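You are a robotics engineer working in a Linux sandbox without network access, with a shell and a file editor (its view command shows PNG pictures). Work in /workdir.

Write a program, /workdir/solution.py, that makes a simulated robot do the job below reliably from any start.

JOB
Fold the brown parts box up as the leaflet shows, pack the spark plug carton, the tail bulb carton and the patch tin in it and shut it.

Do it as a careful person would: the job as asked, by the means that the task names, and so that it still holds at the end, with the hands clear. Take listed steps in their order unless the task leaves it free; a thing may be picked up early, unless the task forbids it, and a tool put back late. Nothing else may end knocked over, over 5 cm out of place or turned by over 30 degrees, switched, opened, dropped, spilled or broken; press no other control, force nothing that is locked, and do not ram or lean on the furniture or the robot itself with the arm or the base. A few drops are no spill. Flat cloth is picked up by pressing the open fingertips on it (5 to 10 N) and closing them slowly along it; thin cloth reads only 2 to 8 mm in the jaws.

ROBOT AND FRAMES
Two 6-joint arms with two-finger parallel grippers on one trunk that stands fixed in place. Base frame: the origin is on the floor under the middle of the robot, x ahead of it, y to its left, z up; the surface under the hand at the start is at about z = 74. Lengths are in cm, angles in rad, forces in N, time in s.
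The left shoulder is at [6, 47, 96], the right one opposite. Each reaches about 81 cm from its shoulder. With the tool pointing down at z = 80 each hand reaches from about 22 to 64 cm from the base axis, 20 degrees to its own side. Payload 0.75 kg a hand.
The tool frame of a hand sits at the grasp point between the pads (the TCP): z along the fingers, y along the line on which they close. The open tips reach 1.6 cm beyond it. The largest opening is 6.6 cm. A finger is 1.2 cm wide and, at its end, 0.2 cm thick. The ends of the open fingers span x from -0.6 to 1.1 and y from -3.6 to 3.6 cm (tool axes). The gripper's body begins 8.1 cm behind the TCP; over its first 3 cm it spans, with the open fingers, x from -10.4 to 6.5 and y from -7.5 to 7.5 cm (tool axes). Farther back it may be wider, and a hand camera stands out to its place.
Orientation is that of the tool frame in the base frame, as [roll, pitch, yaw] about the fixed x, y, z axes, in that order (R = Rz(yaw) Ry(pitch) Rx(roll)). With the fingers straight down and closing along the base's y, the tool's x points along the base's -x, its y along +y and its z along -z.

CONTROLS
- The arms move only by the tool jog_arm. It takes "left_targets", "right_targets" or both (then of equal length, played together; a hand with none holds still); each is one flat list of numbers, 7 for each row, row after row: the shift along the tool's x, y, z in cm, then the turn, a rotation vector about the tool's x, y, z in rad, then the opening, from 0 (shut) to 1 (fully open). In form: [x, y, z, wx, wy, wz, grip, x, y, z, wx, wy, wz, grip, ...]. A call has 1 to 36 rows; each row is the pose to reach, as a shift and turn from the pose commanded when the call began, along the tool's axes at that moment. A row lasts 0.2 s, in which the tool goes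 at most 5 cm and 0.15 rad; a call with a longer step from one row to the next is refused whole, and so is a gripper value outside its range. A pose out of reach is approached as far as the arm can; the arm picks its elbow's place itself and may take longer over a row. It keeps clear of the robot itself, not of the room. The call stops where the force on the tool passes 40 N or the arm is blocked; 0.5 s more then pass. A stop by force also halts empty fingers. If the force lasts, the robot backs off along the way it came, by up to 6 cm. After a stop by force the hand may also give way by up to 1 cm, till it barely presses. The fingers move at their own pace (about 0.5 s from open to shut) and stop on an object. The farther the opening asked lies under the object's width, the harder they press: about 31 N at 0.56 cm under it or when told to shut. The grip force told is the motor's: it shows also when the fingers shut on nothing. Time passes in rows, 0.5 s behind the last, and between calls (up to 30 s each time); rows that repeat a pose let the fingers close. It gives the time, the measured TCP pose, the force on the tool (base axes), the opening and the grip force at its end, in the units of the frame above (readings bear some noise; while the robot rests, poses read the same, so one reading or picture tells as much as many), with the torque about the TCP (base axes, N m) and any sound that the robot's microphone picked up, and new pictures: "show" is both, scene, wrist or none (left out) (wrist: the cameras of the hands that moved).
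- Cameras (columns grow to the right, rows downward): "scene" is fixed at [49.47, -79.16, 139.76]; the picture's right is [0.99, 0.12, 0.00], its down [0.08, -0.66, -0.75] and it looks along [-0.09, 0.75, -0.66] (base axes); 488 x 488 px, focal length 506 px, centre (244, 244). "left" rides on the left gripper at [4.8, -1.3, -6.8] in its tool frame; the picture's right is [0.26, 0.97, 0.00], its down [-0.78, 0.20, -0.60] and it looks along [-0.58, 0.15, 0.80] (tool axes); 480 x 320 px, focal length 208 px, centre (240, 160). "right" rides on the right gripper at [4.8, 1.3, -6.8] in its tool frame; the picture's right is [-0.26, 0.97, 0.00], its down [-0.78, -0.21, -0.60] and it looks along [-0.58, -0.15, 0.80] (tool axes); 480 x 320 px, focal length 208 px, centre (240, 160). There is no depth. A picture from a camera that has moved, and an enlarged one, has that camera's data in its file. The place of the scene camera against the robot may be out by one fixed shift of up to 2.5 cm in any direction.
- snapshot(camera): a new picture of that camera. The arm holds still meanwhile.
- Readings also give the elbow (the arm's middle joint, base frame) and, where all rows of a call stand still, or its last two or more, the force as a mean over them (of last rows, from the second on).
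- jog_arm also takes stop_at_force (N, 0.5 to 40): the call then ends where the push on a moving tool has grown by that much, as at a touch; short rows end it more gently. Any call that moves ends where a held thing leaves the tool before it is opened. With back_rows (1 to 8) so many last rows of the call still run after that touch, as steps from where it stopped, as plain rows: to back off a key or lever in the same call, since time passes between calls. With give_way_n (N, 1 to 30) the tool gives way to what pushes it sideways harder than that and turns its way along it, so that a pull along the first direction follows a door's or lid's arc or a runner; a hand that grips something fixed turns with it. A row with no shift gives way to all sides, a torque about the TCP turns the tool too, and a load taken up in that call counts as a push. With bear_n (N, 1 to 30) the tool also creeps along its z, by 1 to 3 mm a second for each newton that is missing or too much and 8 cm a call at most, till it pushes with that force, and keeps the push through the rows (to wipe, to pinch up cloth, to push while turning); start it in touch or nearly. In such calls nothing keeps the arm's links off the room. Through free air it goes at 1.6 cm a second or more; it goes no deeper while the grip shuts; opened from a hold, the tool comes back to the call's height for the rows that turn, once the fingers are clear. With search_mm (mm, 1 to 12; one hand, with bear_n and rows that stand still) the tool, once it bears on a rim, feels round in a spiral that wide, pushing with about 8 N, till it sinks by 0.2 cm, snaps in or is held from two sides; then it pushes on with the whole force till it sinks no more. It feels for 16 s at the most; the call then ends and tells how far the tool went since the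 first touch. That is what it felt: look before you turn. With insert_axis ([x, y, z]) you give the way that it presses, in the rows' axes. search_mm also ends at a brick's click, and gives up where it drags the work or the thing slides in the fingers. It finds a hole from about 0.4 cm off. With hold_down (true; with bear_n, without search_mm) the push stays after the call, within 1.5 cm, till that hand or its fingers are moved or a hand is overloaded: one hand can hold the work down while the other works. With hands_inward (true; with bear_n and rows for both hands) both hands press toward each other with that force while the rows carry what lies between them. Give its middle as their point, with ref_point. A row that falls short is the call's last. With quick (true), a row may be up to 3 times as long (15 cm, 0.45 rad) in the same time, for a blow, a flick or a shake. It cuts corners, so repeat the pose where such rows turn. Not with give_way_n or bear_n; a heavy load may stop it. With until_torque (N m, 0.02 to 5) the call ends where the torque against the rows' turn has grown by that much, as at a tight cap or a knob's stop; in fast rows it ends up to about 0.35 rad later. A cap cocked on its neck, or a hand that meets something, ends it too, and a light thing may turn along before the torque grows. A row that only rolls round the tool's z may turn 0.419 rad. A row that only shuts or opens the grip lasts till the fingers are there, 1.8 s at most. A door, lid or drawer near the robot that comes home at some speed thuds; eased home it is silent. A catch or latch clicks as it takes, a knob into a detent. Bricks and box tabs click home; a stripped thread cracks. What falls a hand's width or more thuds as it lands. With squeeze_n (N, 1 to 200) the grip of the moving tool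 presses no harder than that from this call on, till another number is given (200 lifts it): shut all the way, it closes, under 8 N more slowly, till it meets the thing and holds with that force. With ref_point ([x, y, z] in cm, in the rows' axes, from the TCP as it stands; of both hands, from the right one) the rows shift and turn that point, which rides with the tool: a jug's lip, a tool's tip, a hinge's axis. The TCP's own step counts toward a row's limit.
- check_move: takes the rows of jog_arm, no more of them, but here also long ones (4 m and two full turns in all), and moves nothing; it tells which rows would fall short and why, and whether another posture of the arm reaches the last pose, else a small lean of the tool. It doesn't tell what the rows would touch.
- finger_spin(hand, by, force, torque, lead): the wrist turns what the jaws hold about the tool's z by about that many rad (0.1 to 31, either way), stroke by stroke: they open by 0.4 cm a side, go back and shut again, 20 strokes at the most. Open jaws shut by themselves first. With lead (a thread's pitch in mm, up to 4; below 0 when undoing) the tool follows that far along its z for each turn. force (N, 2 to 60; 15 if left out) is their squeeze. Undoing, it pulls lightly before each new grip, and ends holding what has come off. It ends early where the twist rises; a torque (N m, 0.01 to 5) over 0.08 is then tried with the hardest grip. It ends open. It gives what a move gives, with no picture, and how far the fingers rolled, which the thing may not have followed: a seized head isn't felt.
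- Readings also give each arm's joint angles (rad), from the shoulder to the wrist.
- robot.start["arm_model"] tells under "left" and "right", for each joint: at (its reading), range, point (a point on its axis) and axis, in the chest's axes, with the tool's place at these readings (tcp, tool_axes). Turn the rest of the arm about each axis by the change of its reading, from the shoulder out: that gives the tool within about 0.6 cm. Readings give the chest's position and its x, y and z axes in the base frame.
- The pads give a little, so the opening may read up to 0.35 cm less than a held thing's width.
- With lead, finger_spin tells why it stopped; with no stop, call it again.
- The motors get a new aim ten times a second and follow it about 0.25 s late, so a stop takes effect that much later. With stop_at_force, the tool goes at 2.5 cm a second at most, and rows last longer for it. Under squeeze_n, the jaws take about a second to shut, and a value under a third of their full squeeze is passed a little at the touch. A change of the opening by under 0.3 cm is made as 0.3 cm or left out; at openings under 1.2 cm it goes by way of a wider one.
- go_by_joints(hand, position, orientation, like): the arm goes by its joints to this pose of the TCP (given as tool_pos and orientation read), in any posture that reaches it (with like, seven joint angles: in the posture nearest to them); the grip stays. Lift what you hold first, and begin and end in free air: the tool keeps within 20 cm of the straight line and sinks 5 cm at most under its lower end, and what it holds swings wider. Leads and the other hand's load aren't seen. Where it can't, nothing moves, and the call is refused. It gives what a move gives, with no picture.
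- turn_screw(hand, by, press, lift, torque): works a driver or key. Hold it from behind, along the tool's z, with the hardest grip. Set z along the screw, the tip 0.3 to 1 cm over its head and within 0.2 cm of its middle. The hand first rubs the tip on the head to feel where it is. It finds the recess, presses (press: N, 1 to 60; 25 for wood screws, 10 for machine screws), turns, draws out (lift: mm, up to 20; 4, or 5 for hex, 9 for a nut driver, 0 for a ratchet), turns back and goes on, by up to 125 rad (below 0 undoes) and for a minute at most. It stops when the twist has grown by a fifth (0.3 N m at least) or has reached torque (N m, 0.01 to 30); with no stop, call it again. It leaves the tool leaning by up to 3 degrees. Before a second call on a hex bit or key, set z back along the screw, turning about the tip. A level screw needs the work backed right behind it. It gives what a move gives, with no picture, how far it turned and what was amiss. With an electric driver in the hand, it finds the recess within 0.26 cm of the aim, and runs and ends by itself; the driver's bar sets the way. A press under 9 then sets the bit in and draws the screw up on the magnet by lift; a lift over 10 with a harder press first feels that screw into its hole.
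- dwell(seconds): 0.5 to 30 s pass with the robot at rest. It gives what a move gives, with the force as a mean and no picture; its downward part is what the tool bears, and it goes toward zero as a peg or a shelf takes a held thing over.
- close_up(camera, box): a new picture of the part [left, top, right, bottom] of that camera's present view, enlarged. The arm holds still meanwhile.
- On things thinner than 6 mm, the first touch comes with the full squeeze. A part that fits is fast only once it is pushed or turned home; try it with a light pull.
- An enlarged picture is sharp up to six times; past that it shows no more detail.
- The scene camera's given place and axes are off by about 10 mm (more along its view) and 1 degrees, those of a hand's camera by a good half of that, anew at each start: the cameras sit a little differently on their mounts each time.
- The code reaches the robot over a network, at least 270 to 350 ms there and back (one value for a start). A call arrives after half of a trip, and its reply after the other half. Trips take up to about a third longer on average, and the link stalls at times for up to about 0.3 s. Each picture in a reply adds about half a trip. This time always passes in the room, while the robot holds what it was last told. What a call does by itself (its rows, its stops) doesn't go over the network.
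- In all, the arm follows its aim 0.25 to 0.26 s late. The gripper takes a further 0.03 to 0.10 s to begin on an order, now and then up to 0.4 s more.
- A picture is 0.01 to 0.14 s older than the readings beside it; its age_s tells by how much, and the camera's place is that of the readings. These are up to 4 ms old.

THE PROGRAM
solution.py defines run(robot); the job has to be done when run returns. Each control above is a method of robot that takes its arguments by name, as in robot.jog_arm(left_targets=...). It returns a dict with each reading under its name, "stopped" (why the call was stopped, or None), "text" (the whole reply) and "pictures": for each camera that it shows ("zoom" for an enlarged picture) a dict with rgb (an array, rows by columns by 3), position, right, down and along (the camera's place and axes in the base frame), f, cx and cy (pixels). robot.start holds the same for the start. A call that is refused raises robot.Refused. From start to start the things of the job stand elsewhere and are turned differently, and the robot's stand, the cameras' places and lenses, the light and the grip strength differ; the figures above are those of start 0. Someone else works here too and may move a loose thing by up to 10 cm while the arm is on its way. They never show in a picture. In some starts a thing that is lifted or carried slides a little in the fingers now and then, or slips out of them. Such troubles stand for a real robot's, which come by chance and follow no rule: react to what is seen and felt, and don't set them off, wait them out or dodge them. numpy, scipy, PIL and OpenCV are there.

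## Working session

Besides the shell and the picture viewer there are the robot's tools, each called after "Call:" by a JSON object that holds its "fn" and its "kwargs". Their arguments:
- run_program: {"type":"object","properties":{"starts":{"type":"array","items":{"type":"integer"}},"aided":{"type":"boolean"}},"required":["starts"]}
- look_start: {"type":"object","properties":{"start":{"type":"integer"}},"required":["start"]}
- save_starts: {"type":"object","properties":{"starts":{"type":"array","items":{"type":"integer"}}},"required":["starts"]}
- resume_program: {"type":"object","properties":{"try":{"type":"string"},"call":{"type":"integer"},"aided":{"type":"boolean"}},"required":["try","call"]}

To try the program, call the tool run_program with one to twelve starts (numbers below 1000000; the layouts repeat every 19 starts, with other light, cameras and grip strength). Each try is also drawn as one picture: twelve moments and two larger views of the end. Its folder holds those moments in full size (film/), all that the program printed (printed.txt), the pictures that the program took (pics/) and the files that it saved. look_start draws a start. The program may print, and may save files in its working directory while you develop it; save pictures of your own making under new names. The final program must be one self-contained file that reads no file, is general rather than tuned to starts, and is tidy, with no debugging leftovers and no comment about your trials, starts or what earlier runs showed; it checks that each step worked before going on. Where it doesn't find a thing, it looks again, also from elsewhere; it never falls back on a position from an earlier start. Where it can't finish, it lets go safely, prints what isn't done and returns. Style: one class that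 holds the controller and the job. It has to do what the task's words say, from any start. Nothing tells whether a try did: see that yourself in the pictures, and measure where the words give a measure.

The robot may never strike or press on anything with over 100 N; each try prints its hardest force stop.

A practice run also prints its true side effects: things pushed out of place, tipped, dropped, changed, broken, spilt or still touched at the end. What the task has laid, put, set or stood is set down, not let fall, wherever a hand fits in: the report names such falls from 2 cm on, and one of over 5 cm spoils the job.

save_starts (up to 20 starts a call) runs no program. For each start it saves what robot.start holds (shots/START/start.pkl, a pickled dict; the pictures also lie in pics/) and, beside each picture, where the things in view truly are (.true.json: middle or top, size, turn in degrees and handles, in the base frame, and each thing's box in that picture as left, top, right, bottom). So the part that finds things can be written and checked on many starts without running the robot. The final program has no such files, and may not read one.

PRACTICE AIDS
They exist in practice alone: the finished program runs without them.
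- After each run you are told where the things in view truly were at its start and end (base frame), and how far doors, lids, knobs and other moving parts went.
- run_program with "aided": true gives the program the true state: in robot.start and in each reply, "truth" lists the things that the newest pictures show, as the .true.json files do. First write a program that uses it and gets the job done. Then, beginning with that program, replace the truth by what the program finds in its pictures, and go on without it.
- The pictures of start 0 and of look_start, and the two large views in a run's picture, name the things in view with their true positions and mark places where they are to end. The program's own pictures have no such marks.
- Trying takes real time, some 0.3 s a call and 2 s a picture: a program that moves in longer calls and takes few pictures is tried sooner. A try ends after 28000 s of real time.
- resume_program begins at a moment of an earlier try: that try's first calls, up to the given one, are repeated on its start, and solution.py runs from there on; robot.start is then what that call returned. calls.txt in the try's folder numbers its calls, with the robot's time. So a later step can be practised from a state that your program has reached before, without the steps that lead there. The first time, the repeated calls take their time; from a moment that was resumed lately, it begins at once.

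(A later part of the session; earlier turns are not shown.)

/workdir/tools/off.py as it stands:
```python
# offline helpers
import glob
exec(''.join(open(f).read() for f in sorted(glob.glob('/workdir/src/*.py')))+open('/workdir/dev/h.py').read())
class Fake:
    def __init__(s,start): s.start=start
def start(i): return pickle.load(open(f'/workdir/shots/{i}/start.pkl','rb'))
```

```bash
cd /workdir; wc -l src/*.py; cat src/d_vision.py; cat tools/ds.py; cat tools/br.py
```

```text
  210 src/a_head.py
  220 src/b_sight.py
  188 src/c_motion.py
   68 src/d_vision.py
  104 src/e_setup.py
  166 src/f_look.py
  166 src/g_hand.py
  364 src/h_job.py
 1486 total
    # -------------------------------------------------------------------------------------------- vision

    def body(self, arm):
        """Spheres that cover an arm."""
        now, half = self.measured(arm), self.opening(arm) / 2
        tool = [((0, 0, -20), (0, 0, -11), 4), ((0, -7, -9.5), (0, 7, -9.5), 2.2), ((-8, 0, -11), (3, 0, -11), 2.5),
                ((-8, 0, -11), (-9, 0, -12), 4), ((5, 0, -8), (4, 0, -10), 1.8),
                ((.3, half, 1), (0, half + 1.5, -8), 1.2),
                ((.3, -half, 1), (0, -half - 1.5, -8), 1.2)]
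        bars = [(arm.shoulder - 12 * UP, arm.shoulder, 7), (arm.shoulder, now.crook, 4), (now.crook, now.elbow, 4.5),
                (now.elbow, now.wrist, 4), *((now.pos + now.rot @ a, now.pos + now.rot @ b, r) for a, b, r in tool)]
        return np.array([(*point, radius) for start, end, radius in bars
                         for point in np.linspace(start, end, int(1.5 * norm(end - start) / radius) + 2)])

    def camera_of(self, view, errors=None):
        """Where a view was taken from, given the arm's joint offsets and eye error, or the scene camera's error."""
        if view.arm is None:
            return shifted(view.given, self.scene_error if errors is None else errors)
        errors = np.r_[view.arm.offsets, view.arm.eye] if errors is None else errors
        read, true = links(view.arm.shoulder, view.joints), links(view.arm.shoulder, view.joints + errors[:6])
        place, axes = shifted(((view.given[0] - read.pos) @ read.rot, read.rot.T @ view.given[1]), errors[6:])
        return true.pos + true.rot @ place, true.rot @ axes

    def view_of(self, picture, arm=None):
        """A picture with its camera and with what it shows of brown board."""
        axes = Rotation.from_matrix(np.stack([picture["right"], picture["down"], picture["along"]], 1)).as_matrix()
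        view = Record(arm=arm, joints=arm and self.joints(arm), focus=picture["f"],
                      centre=vec(picture["cx"], picture["cy"]) - .5,
                      given=(self.mirror * picture["position"], self.mirror[:, None] * axes))
        view.camera = self.camera_of(view)
        rgb = cv2.GaussianBlur(picture["rgb"].astype("f4"), (0, 0), .7)
        hidden = np.zeros(rgb.shape[:2], "u1")
        spheres = np.concatenate([self.body(other) for other in self.arms])
        for (pixel, depth), radius in zip(zip(*project(view, view.camera, spheres[:, :3])), spheres[:, 3]):
            if depth > 2 * radius + 1:
                cv2.circle(hidden, tuple(int(value) for value in pixel), int(radius * view.focus / depth), 1, -1)
        warmth = (rgb[..., 0] - rgb[..., 2]) / (rgb[..., 0] + rgb[..., 2] + 20)
        plain = (abs(warmth) < .1) & (rgb.mean(2) > 45) & (rgb.mean(2) < 160) & (hidden == 0)
        grey = np.median(rgb[plain], 0) if plain.sum() > 500 else vec(90, 90, 90)
        rgb *= (grey.mean() / grey).astype("f4")
        view.balanced = np.clip(rgb, 0, 255).astype("u1")
        view.tint, view.light = rgb[..., 0] - rgb[..., 2], np.log(rgb[..., 0] + 10)
        warmth = view.tint / (rgb[..., 0] + rgb[..., 2] + 20)
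        brown = (warmth > .11) & (rgb[..., 0] > rgb[..., 1]) & (warmth < .5) & (view.tint > 22)
        dark = cv2.morphologyEx(((rgb.max(2) < .55 * grey.mean()) & ~brown).astype("u1"), cv2.MORPH_OPEN,
                                np.ones((7, 7), "u1"))
        hidden |= cv2.dilate(dark, np.ones((5, 5), "u1"))
        view.brown, view.hidden = brown.astype("f4"), hidden.astype("f4")
        view.contrast = np.median(view.tint[brown]) if brown.any() else 50
        view.evidence = cv2.GaussianBlur(np.where(brown, 1, view.hidden - 1).astype("f4"), (0, 0), 2)
        return view

    def hand_view(self, arm):
        return self.view_of(self.call("snapshot", camera=arm.name)["pictures"][arm.name], arm)

    def scene_view(self, around=None, radius=30):
        """A new picture of the scene camera, enlarged around a point if one is given."""
        if around is None:
            self.scene_picture = self.call("snapshot", camera="scene")["pictures"]["scene"]
            return self.view_of(self.scene_picture)
        whole = self.view_of(self.scene_picture)
        pixel, depth = project(whole, whole.camera, around)
        size = vec(*whole.tint.shape[::-1])
        half = int(min(radius * whole.focus / depth, size.min() / 2))
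        middle = np.clip(pixel, half, size - half).astype(int)
        box = [int(value) for value in (*(middle - half), *(middle + half))]
        return self.view_of(self.call("close_up", camera="scene", box=box)["pictures"]["zoom"])

# dataset of looks from a run folder
exec(open('/workdir/tools/off.py').read())
import json,re
from PIL import Image
SH={'ns':'near side','fs':'far side','nfe':'near front ear','nbe':'near back ear','ffe':'far front ear','fbe':'far back ear','nw':'near wing','fw':'far wing'}
def pic(f):
    j=json.load(open(f[:-4]+'.json')); j={k:(np.array(v) if isinstance(v,list) else v) for k,v in j.items()}; j['rgb']=np.array(Image.open(f).convert('RGB')); return j
def looks(run):
    R='/workdir/runs/'+run; st=start(int(run.split('start')[1])%19 if 0 else int(run.split('start')[1])); d=Dev(Fake(st)); 
    raw=BoxJob(Fake(st)); d.load(R+'/calibrate.pkl'); base=dict(d.reply); m=d.mirror
    mount={}
    for arm in d.arms:
        d.reply=st; q=d.joints(arm); rd=links(arm.shoulder,q); p=st['pictures'][arm.name]
        ax=Rotation.from_matrix(np.stack([p['right'],p['down'],p['along']],1)).as_matrix()
        mount[arm.name]=((m*p['position']-rd.pos)@rd.rot, rd.rot.T@(m[:,None]*ax))
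    calls=[(int(l.split()[0]),l.split()[3]) for l in open(R+'/calls.txt') if l.split()[3] in('snapshot','close_up')]
    files=sorted((f for f in glob.glob(R+'/pics/*.png') if not os.path.basename(f).startswith('000')),key=lambda f:int(os.path.basename(f).split('_')[0]))
    assert len(files)==len(calls),(len(files),len(calls))
    at={c[0]:f for c,f in zip(calls,files)}; prev=dict.fromkeys(PANELS,0.); ppose=None
    for l in open(R+'/log.txt'):
        g=re.match(r"\s*(\d+) look (\(.*?\)) moved .*?pose \[(.*?)\] err \[(.*?)\]",l)
        if not g: continue
        n=int(g[1]); pose=vec(*g[3].split()); est=dict.fromkeys(PANELS,0.); tru=dict(est)
        for k,a,b in re.findall(r"(\w+)=(-?\d+)/(-?\d+)",l): est[SH.get(k,k)]=float(a); tru[SH.get(k,k)]=float(b)
        while n in at and not(at[n].endswith('zoom.png') and n-1 not in at) and n-1 in at: n-=1
        if n+1 in at and at[n].endswith('zoom.png') and not at[n+1].endswith(('zoom.png','scene.png')):
            p=pic(at[n+1]); name=at[n+1].split('_')[-1][:-4]; arm=next(a for a in d.arms if a.name==name)
            ax=m[:,None]*Rotation.from_matrix(np.stack([p['right'],p['down'],p['along']],1)).as_matrix()
            rot=ax@mount[name][1].T; pos=m*p['position']-rot@mount[name][0]; q=posture(arm.shoulder,pos,rot)
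            if q is not None:
                q=q*(vec(-1,1,1,-1,1,-1) if arm.side>0 else 1); d.reply=dict(base); d.reply[name+'_joint angles']=[q[0],q[1],0,*q[2:]]; d.reply[name+'_width']=6.6
                yield Record(d=d,n=int(g[1]),run=run,sought=eval(g[2]),pose=pose,ppose=pose if ppose is None or norm(pose-ppose)>3 else ppose,est=est,true=tru,prev=prev,files=(at[n],at[n+1]),views=[d.view_of(pic(at[n])),d.view_of(p,arm)])
        prev=tru; ppose=pose
if __name__=='__main__':
    for r in ('077_start11','077_start0','077_start2','077_start5'):
        for L in looks(r): print(r,L.n,L.sought,[(round(L.est[s]),round(L.true[s])) for s in L.sought],os.path.basename(L.files[1]))
# br.py run call out: brown/hidden masks of a look
_n=__name__; __name__='x'
exec(open('/workdir/tools/ds.py').read())
L=next(L for L in looks(sys.argv[1]) if L.n==int(sys.argv[2]))
v=L.views[0]; Image.fromarray(np.hstack([v.balanced,(np.dstack([v.brown,v.hidden,v.brown*0])*255).astype('u1')])).save(sys.argv[3])
```

```bash
cd /workdir; cat src/a_head.py; cat src/b_sight.py
```

```text
"""Folds the parts box as its leaflet shows, packs three things in it and shuts it.

Lengths are in cm and forces in N; angles are in degrees, except joint angles and rotation vectors.
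The work frame is the base frame, mirrored in y where needed so that the lid lies towards -y.
The box frame has its origin on the table under the middle of the floor, Y towards the lid, X across.
"""
import re
from collections import namedtuple
from contextlib import suppress
from types import SimpleNamespace as Record

import cv2
import numpy as np
from scipy.spatial.distance import cdist
from scipy.spatial.transform import Rotation

rad, deg, norm = np.radians, np.degrees, np.linalg.norm


def vec(*values):
    return np.array(values, float)


def rotation(vector):
    return cv2.Rodrigues(np.asarray(vector, float))[0]


def turn_between(start, end):
    """The rotation vector from one orientation to another, in the axes of the first."""
    return Rotation.from_matrix(start.T @ end).as_rotvec()


def about_y(angle):
    c, s = np.cos(angle), np.sin(angle)
    return np.array([[c, 0, s], [0, 1, 0], [-s, 0, c]])


def about_z(angle):
    c, s = np.cos(angle), np.sin(angle)
    return np.array([[c, -s, 0], [s, c, 0], [0, 0, 1]])


def polar(length, angle):
    return length * vec(np.cos(rad(angle)), np.sin(rad(angle)))


def bearing(vector):
    return deg(np.arctan2(vector[1], vector[0]))


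def wrapped(angle, period=360):
    return (angle + period / 2) % period - period / 2


UP = vec(0, 0, 1)
TABLE = 74.0
TABLE_FRICTION = .35

# ---------------------------------------------------------------------------------------------- the arms

UPPER_ARM, FOREARM, HAND = vec(5.95, 0, 30), 30.0, 19.97
JOINT_LOW, JOINT_HIGH = vec(-3.05, -1.81, .035, -3.05, -1.83, -3.05), vec(3.05, 1.22, 3.1, 3.05, 2.2, 3.05)
JOINT_STIFFNESS = vec(43, 215, 215, 78, 37, 10.4)            # N m / rad
JOINT_SAG = vec(0, 2.6, 2.0, 5, 3, 0) / 1000                 # rad per N m of the arm's own weight
JOINT_DRAG = vec(1.3, 1, 3, 1.5, 3, 1) / 1000                # rad of lag from friction ...
JOINT_DRAG_LOADED = vec(0, 1.65, 1, 0, 0, 0) / 1000          # ... and its growth per N m of load
OPEN = 6.6
TIP = vec(.35, 0, 1.65)                                      # the end of the shut fingers, in tool axes
HEEL = vec(.85, 0, 1.65)                                     # their lowest corner while the tool leans forwards
INNER, MIDDLE, OUTER = -1, 0, 1

Way = namedtuple("Way", "pos rot width force", defaults=(None,) * 4)


def links(shoulder, q):
    """The TCP's place and orientation, and the point and axis of each joint."""
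    waist = about_z(q[0])
    upper = waist @ about_y(q[1])
    fore = upper @ about_y(q[2])
    rolled = fore @ about_z(q[3])
    tool = rolled @ about_y(q[4]) @ about_z(q[5])
    elbow = shoulder + upper @ UPPER_ARM
    wrist = elbow + fore[:, 2] * FOREARM
    return Record(pos=wrist + tool[:, 2] * HAND, rot=tool, elbow=elbow, wrist=wrist,
                  crook=shoulder + upper[:, 2] * UPPER_ARM[2],
                  points=np.array([shoulder, shoulder, elbow, wrist, wrist, wrist]),
                  axes=np.array([UP, waist[:, 1], waist[:, 1], fore[:, 2], rolled[:, 1], tool[:, 2]]))


def posture(shoulder, pos, rot):
    """The joint angles for a pose of the TCP, or None where it is out of reach."""
    wrist = pos - rot[:, 2] * HAND - shoulder
    upper, crook = norm(UPPER_ARM), np.arctan2(UPPER_ARM[0], UPPER_ARM[2])
    cosine = (wrist @ wrist - upper ** 2 - FOREARM ** 2) / (2 * upper * FOREARM)
    if abs(cosine) > 1:
        return None
    bend = np.arccos(cosine)
    waist = np.arctan2(wrist[1], wrist[0])
    lean = np.arctan2(norm(wrist[:2]), wrist[2]) - np.arctan2(FOREARM * np.sin(bend), upper + FOREARM * cosine)
    hand = (about_z(waist) @ about_y(lean + bend)).T @ rot
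    q = vec(waist, lean - crook, bend + crook, np.arctan2(hand[1, 2], hand[0, 2]),
            np.arccos(np.clip(hand[2, 2], -1, 1)), np.arctan2(hand[2, 1], -hand[2, 0]))
    return q if ((JOINT_LOW < q) & (q < JOINT_HIGH)).all() else None


def at_ease(shoulder, pos, rot):
    """Whether the arm takes a pose with its elbow and its wrist well bent and its wrist not wound up."""
    q = posture(shoulder, pos, rot)
    return q is not None and q[2] > .85 and q[1] < 1.1 and .3 < q[4] < 2 and abs(q[3]) < 1.2 and abs(q[5]) < 2


def own_weight(arm):
    """The torque (N m) that the weight of the arm, given by its links, puts on each joint."""
    masses = ((.48, arm.elbow, 2), (.85, (arm.elbow + arm.wrist) / 2, 3), (.95, arm.wrist + 8 * arm.rot[:, 2], 5))
    return sum(-.0981 * kg * np.cross(arm.axes, place - arm.points)[:, 2] * (np.arange(6) < carriers)
               for kg, place, carriers in masses)


def tool_rot(heading, tilt=0, roll=0):
    """The tool pointing down, leaning by tilt towards the heading, with its jaws across that heading.
    The roll raises the finger on the left of the heading."""
    return (about_z(rad(heading)) @ rotation([rad(roll), 0, 0]) @ about_y(-rad(tilt)) @ np.diag([-1., 1, -1]))


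# ----------------------------------------------------------------------------------------------- the box

BOARD = .3
WALL = 5.1                                                   # from crease to crease
LID = 14.3
FRONT = 7.65                                                 # from the middle to the front and back creases
SIDE = 9.65
RIM_HEIGHT = 5.45
SET = .62                                                    # the part of a bend that a crease keeps
MIDDLE_STATION, LID_STATION, SHUT_STATION = vec(37, 0, 180), vec(43, -2, 180), vec(41, 0, 180)     # poses of the box
SPRUNG = [{"back": back, "lid": lid, "flap": 52} for back, lid in ((50, 35), (58, 44), (72, 52))]  # a lid that has sprung up

Panel = namedtuple("Panel", "parent hinge outward outline")


def blank_panels():
    """The flat blank: each panel with its parent, its crease and its outline, anticlockwise."""
    def whole(*half):
        return [*half, *((-x, y) for x, y in half[::-1])]

    panels = {
        "floor": (None, (0, 0), (0, 1), whole((9.65, -7.65), (9.65, 7.65))),
        "front": ("floor", (0, -7.65), (0, -1), whole((9.72, -12.85), (9.72, -7.65))),
        "top": ("front", (0, -12.78), (0, -1), whole((9.33, -13.44), (9.33, -12.78))),
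        "inner": ("top", (0, -13.44), (0, -1), whole((8.98, -18.35), (9.3, -13.44))),
        "back": ("floor", (0, 7.65), (0, 1), whole((9.62, 7.65), (9.62, 12.75))),
        "lid": ("back", (0, 12.75), (0, 1), whole((9.23, 12.75), (9.23, 27.1))),
        "flap": ("lid", (0, 27.05), (0, 1), whole((8.72, 27.05), (7.57, 31.45))),
    }
    halves = {
        "side": ("floor", (9.65, 0), (1, 0), [(9.65, -7.3), (14.72, -7.3), (14.72, 7.3), (9.65, 7.3)]),
        "front ear": ("side", (0, -7.3), (0, -1),
                      [(9.95, -13.25), (13.5, -13.25), (14.5, -11.25), (14.5, -7.3), (9.95, -7.3)]),
        "back ear": ("side", (0, 7.3), (0, 1), [(9.95, 7.3), (14.5, 7.3), (14.5, 11.25), (13.5, 13.25), (9.95, 13.25)]),
        "wing": ("lid", (9.2, 0), (1, 0), [(9.2, 13.35), (10.6, 13.85), (11.8, 14.95), (12.7, 16.5), (13.47, 18.2),
                                           (13.47, 24.8), (9.2, 26.4)]),
        "tab": ("inner", (0, -18.35), (0, -1), [(3.75, -18.68), (6.8, -18.68), (7, -18.35), (3.58, -18.35)]),
    }
    for hand, sign in (("near", 1), ("far", -1)):
        for name, (parent, hinge, outward, outline) in halves.items():
            panels[f"{hand} {name}"] = (f"{hand} side" if parent == "side" else parent, vec(*hinge) * (sign, 1),
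                                        vec(*outward) * (sign, 1), (np.array(outline) * (sign, 1))[::sign])
    return {name: Panel(parent, vec(*hinge, BOARD / 2), vec(*outward, 0), np.array(outline, float))
            for name, (parent, hinge, outward, outline) in panels.items()}


PANELS = blank_panels()


def panel_frames(pose, folds):
    """Where each panel's flat coordinates lie in the work frame, as rotations and shifts."""
    frames = {None: (about_z(rad(pose[2])), vec(pose[0], pose[1], TABLE))}
    for name, panel in PANELS.items():
        rot, shift = frames[panel.parent]
        fold = rotation(vec(panel.outward[1], -panel.outward[0], 0) * rad(folds[name]))
        frames[name] = (rot @ fold, shift + rot @ (panel.hinge - fold @ panel.hinge))
    return tuple(np.array([frames[name][part] for name in PANELS]) for part in (0, 1))


def rim_samples(spacing=.6):
    """Points along the rim of both faces of each panel: panel index, point, outward direction, rim direction."""
    samples = []
    for index, panel in enumerate(PANELS.values()):
        for start, end in zip(panel.outline, np.roll(panel.outline, -1, 0)):
            length = norm(end - start)
            along = (end - start) / length
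            for distance in np.linspace(.35, length - .35, int(length / spacing)) if length > 1.2 else ():
                samples += [(index, vec(*(start + along * distance), face), vec(along[1], -along[0], 0), vec(*along, 0))
                            for face in (0, BOARD)]
    return Record(**dict(zip(("panel", "point", "outward", "along"), map(np.array, zip(*samples)))))


RIM = rim_samples()


def carried(way, start, end):
    """Where a way comes to if it rides with the box from one pose to another."""
    turn = about_z(rad(end[2] - start[2]))
    return Way(vec(*end[:2], 0) + turn @ (way.pos - vec(*start[:2], 0)), turn @ way.rot)


def on_lid(back, lid, along=LID, flap=0, down=0, out=0):
    """(Y, z) of a point that lies along the lid, down the flap, and out from the panel's middle plane."""
    last = back + lid + (flap if down else 0)
    return vec(FRONT, BOARD / 2) + polar(WALL, back) + polar(along, back + lid) + polar(down, last) + polar(out, last - 90)

# ----------------------------------------------------------------------------------------------- pictures

# hue: OpenCV range; vivid: least saturation and chroma; slot: X in the box
Thing = namedtuple("Thing", "size hue vivid slot")
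THINGS = {
    "patch tin": Thing(vec(7.5, 4.6, 2.0), (50, 88), (25, 12), 4.3),
    "tail bulb carton": Thing(vec(5.8, 2.8, 2.6), (98, 125), (45, 22), -5.0),
    "spark plug carton": Thing(vec(8.5, 2.4, 2.4), (17, 34), (155, 22), -.8),
}
SLOT_Y = 1.4
GRIP_HEIGHT = 1.0                                            # of the fingertips over a thing's underside
CARRY_HEIGHT = 3.5                                           # of that underside over the table


def estimate(residuals, spread, start=None, weight=1.0, rounds=3):
    """Robust Gauss-Newton fit of values expected within spread of zero. Returns them and their information."""
    values = np.zeros(len(spread)) if start is None else start
    for _ in range(rounds):
        misses = residuals(values)
        slopes = np.array([residuals(values + step) - misses for step in np.diag(spread * 1e-4)]) * 1e4
        weighted = slopes * weight / (1 + misses ** 2)
        information = weighted @ slopes.T + np.eye(len(spread))
        values = values - spread * np.linalg.solve(information, weighted @ misses + values / spread)
    return values, information / np.outer(spread, spread)


def shifted(camera, error):
    return camera[0] + error[:3], rotation(error[3:]) @ camera[1]


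def project(view, camera, points):
    """The pixels and depths of points."""
    seen = (points - camera[0]) @ camera[1]
    return seen[..., :2] / np.maximum(seen[..., 2:], .5) * view.focus + view.centre, seen[..., 2]


def sight_lines(view, camera, pixels):
    """The direction through each pixel, per unit of depth."""
    return np.c_[(pixels - view.centre) / view.focus, np.ones(len(pixels))] @ camera[1].T


def look_up(image, pixels, outside=0):
    """The values of a one-channel image at a table of pixels."""
    return cv2.remap(image, pixels.astype("f4"), None, cv2.INTER_LINEAR, borderValue=outside)


def placed(frames, panels, points, moved=True):
    return np.einsum("nij,nj->ni", frames[0][panels], points) + frames[1][panels] * moved


def board_depths(frames, origin, lines):
    """How far each of the lines from the origin goes until it meets a panel."""
    depths = np.full(len(lines), np.inf)
    for panel, rot, shift in zip(PANELS.values(), *frames):
        start, ways = (origin - shift) @ rot, lines @ rot
        edges = np.roll(panel.outline, -1, 0) - panel.outline
        normals = edges[:, ::-1] * (1, -1) / norm(edges, axis=1)[:, None]
        normals = np.r_[np.c_[normals, np.zeros(len(edges))], [UP, -UP]]
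        limits = np.r_[(normals[:-2, :2] * panel.outline).sum(1), BOARD, 0]
        rates = ways @ normals.T + 1e-12
        reach = (limits - normals @ start) / rates
        entry = np.where(rates < 0, reach, 0).max(1)
        depths = np.where(entry < np.where(rates > 0, reach, np.inf).min(1), np.minimum(depths, entry), depths)
    return depths


def silhouette(view, camera, frames, whole=False):
    """The rim samples that bound the box in a picture, with their pixels, normals and pixels per cm.
    The whole of it includes the inner edges, which stand out against farther parts of the box."""
    points = placed(frames, RIM.panel, RIM.point)
    pixels, depths = project(view, camera, points)
    index = np.flatnonzero((depths > 4) & (pixels > 2).all(1) & (pixels < vec(*view.tint.shape[::-1]) - 3).all(1))
    points, pixels, scale = points[index], pixels[index], view.focus / depths[index]
    along = project(view, camera, points + .02 * placed(frames, RIM.panel[index], RIM.along[index], False))[0] - pixels
    outward = RIM.outward[index] + np.outer(RIM.point[index, 2] / BOARD * 2 - 1, UP)
    outward = project(view, camera, points + .02 * placed(frames, RIM.panel[index], outward, False))[0] - pixels
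    normals = along[:, ::-1] * (1, -1) / (norm(along, axis=1)[:, None] + 1e-9)
    normals *= np.sign((normals * outward).sum(1))[:, None]
    beyond = np.min([board_depths(frames, camera[0], sight_lines(view, camera, pixels + normals * gap * scale[:, None]))
                     for gap in (.02, .45)], 0) - depths[index]
    free = (norm(along, axis=1) > .005 * scale) & (beyond > 1.2 if whole else np.isinf(beyond))
    return Record(index=index[free], pixels=pixels[free], normals=normals[free], scale=scale[free],
                  points=points[free], inner=np.isfinite(beyond[free]))


def find_edges(view, camera, frames, reach):
    """The edges of brown board in a picture, within reach (cm) of where the silhouette is expected."""
    rim = silhouette(view, camera, frames)
    if not len(rim.index):
        return Record(index=rim.index, pixels=rim.pixels, normals=rim.normals, scale=rim.scale, visible=0)
    radius = np.clip(reach * rim.scale, 2.5, 30)[:, None]
    steps = np.arange(-np.ceil(radius.max()) - 3, radius.max() + 3.1, .5)
    line = rim.pixels[:, None] + rim.normals[:, None] * steps[:, None]
    tint, brown, hidden = look_up(view.tint, line), look_up(view.brown, line), look_up(view.hidden, line, 1)
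    steps = steps[6:-6]
    fall = np.maximum(tint[:, 4:-8] - tint[:, 8:-4], 0) * (brown[:, :-12] > .5) * (brown[:, 12:] < .5)
    best = (fall * np.exp(-.5 * (steps / radius) ** 2) * (abs(steps) <= radius)).argmax(1)
    weights = (fall * (abs(steps - steps[best, None]) <= 1)) ** 2
    offsets = weights @ steps / (weights.sum(1) + 1e-9)
    rows = np.arange(len(best))
    found = (fall[rows, best] > .15 * view.contrast) & (np.maximum(hidden[rows, best], hidden[rows, best + 12]) < .1)
    return Record(index=rim.index[found], pixels=(rim.pixels + rim.normals * offsets[:, None])[found],
                  normals=rim.normals[found], scale=rim.scale[found],
                  visible=(hidden[:, len(steps) // 2:len(steps) // 2 + 13].max(1) < .1).sum())


def align(views, pose, folds, spreads, reaches):
    """Fits the box's pose, some of its folds and the cameras' errors to the edges in the views.
    spreads: those of the pose, of the folds by name, and of each view's camera."""
    pose_spread, fold_spreads, camera_spreads = spreads
    first = 3 + len(fold_spreads)
    spread = np.concatenate([pose_spread, list(fold_spreads.values()), *camera_spreads])

    def state(values):
        changed = {name: folds[name] + change for name, change in zip(fold_spreads, values[3:])}
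        cameras = [shifted(view.camera, error) for view, error in zip(views, values[first:].reshape(-1, 6))]
        return pose + values[:3], {**folds, **changed}, cameras

    def misses(values):
        *box, cameras = state(values)
        frames = panel_frames(*box)
        return np.concatenate([
            ((project(view, camera, placed(frames, RIM.panel[found.index], RIM.point[found.index]))[0] - found.pixels)
             * found.normals).sum(1) / (.4 + found.scale * max(.04, reach / 5))
            for view, camera, found in zip(views, cameras, edges)])

    values = np.zeros(len(spread))
    for reach in reaches:
        *box, cameras = state(values)
        edges = [find_edges(view, camera, panel_frames(*box), reach) for view, camera in zip(views, cameras)]
        values, information = estimate(misses, spread, values, weight=.2)
    matched = (abs(misses(values)) < 2).sum()
    pose, folds, cameras = state(values)
    doubt = np.sqrt(np.diag(np.linalg.inv(information)))
    return Record(pose=pose, folds=folds, cameras=cameras, matched=matched, information=information,
                  share=matched / max(1, sum(found.visible for found in edges)),
                  doubt=doubt[:3], fold_doubt=dict(zip(fold_spreads, doubt[3:])))


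def agreement(view, pose, folds, shifts):
    """For each shift of the box, how many points on both sides of its silhouette agree with the picture."""
    rim = silhouette(view, view.camera, panel_frames(pose, folds))
    some = slice(None, None, len(rim.index) // 150 + 1)
    across = np.c_[rim.normals[some], np.zeros(len(rim.index[some]))] @ view.camera[1].T
    score = np.zeros(len(shifts))
    for side in (-1, 1) if len(across) else ():
        pixels, depths = project(view, view.camera, rim.points[some] + .6 * side * across + shifts[:, None])
        score -= side * (look_up(view.evidence, pixels) * (depths > 2)).sum(1) * some.step
    return score


def support(views, cameras, pose, folds):
    """How much more of the box's edges is borne out by the views than not. Edges that overlap count once."""
    score, frames = 0, panel_frames(pose, folds)
    for view, camera in zip(views, cameras):
        rim = silhouette(view, camera, frames, whole=True)
        if len(rim.index):
            line = rim.pixels[:, None] + (rim.normals * rim.scale[:, None])[:, None] * np.linspace(-.4, .4, 11)[:, None]
            light, brown, hidden = look_up(view.light, line), look_up(view.brown, line), look_up(view.hidden, line, 1)
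            inner = (np.ptp(light[:, 2:-2], 1) / .24).clip(0, 1) * np.minimum(brown[:, 0], brown[:, -1])
            edge = np.where(rim.inner, inner, brown[:, 2] - brown[:, -3]).clip(0, 1)
            crowd = np.exp(-.5 * (cdist(rim.pixels, rim.pixels) / (.35 * rim.scale[:, None])) ** 2).sum(1)
            score += (2 * edge - 1) / crowd @ (hidden[:, 2:-2].max(1) < .1)
    return score


def search(views, pose, folds, span, turn):
    """The pose within span (cm) and turn (degrees) at which the box's silhouette fits the views best."""
    for spacing in (1.5, .5):
        grid, turns = (step * np.arange(-(most // step), most // step + 1)
                       for most, step in ((span, spacing), (turn, 3 * spacing)))
        shifts = np.array([(x, y, 0) for x in grid for y in grid])
        scores = np.array([sum(agreement(view, pose + angle * UP, folds, shifts) for view in views) for angle in turns])
        angle, shift = np.unravel_index(scores.argmax(), scores.shape)
        pose, span, turn = pose + shifts[shift] + turns[angle] * UP, 1.5, 4.5
    return pose


def fit_thing(view, thing, floor):
    """Fits the thing's shape to each patch of its colour in a view. Returns pairs of misfit (cm) and pose."""
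    hue, saturation, _ = cv2.split(cv2.cvtColor(view.balanced, cv2.COLOR_RGB2HSV))
    mask = ((thing.hue[0] <= hue) & (hue <= thing.hue[1]) & (saturation > thing.vivid[0])
            & (np.ptp(view.balanced, 2) > thing.vivid[1]))
    count, labels = cv2.connectedComponents(cv2.dilate(mask.astype("u1"), np.ones((7, 7), "u1")))
    corners = np.array([(x, y, z) for x in (-.5, .5) for y in (-.5, .5) for z in (0, 1)]) * thing.size
    ways = np.array([polar(1, angle) for angle in range(0, 360, 10)])
    found = []
    for label in range(1, count):
        patch = np.argwhere((labels == label) & mask)[:, ::-1].astype(float)
        line = sight_lines(view, view.camera, patch.mean(0)[None])[0]
        depth = (TABLE + floor + thing.size[2] / 2 - view.camera[0][2]) / min(line[2], -1e-3)
        middle, scale = view.camera[0] + line * depth, view.focus / depth
        if len(patch) < .5 * thing.size[1] * thing.size[2] * scale ** 2 or not (20 < middle[0] < 80 and abs(middle[1]) < 65):
            continue
        farthest = patch[(patch @ ways.T).argmax(0)]
        covered = look_up(view.hidden, (farthest + 3 * ways)[None], 1)[0] > .5

        def misses(values):
            points = corners @ about_z(rad(heading + values[2])).T + vec(*(middle[:2] + values[:2]), TABLE + floor)
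            gaps = (project(view, view.camera, points)[0] @ ways.T).max(0) - (farthest * ways).sum(1) + values[3]
            return np.where(covered & (gaps > 0), 0, gaps) / (1 + .1 * scale)

        fits = []
        for heading in (0, 45, 90, 135):
            values = estimate(misses, vec(3, 3, 30, .4), rounds=8)[0]
            fits.append((abs(misses(values)).mean() * (1 / scale + .1) + .3 * covered.mean() + .2 / scale,
                         vec(*(middle[:2] + values[:2]), heading + values[2])))
        found.append(min(fits, key=lambda fit: fit[0]))
    return found


class Miss(Exception):
    """A step did not come off."""


# turn from the blank's bearing, distance beyond it, height, spin, tilt, roll
SWEEP = ((0, -12, 22, 0, 15, 0), (8, -4, 15, 55, 10, 0), (4, -4, 13, 60, 5, 30), (0, 0, 12, 10, 35, 0),
         (-6, 0, 15, -50, 15, 0), (-4, 0, 13, -55, 5, -30), (0, -8, 11, 5, 5, 0), (0, -4, 20, 0, 10, 0))
```

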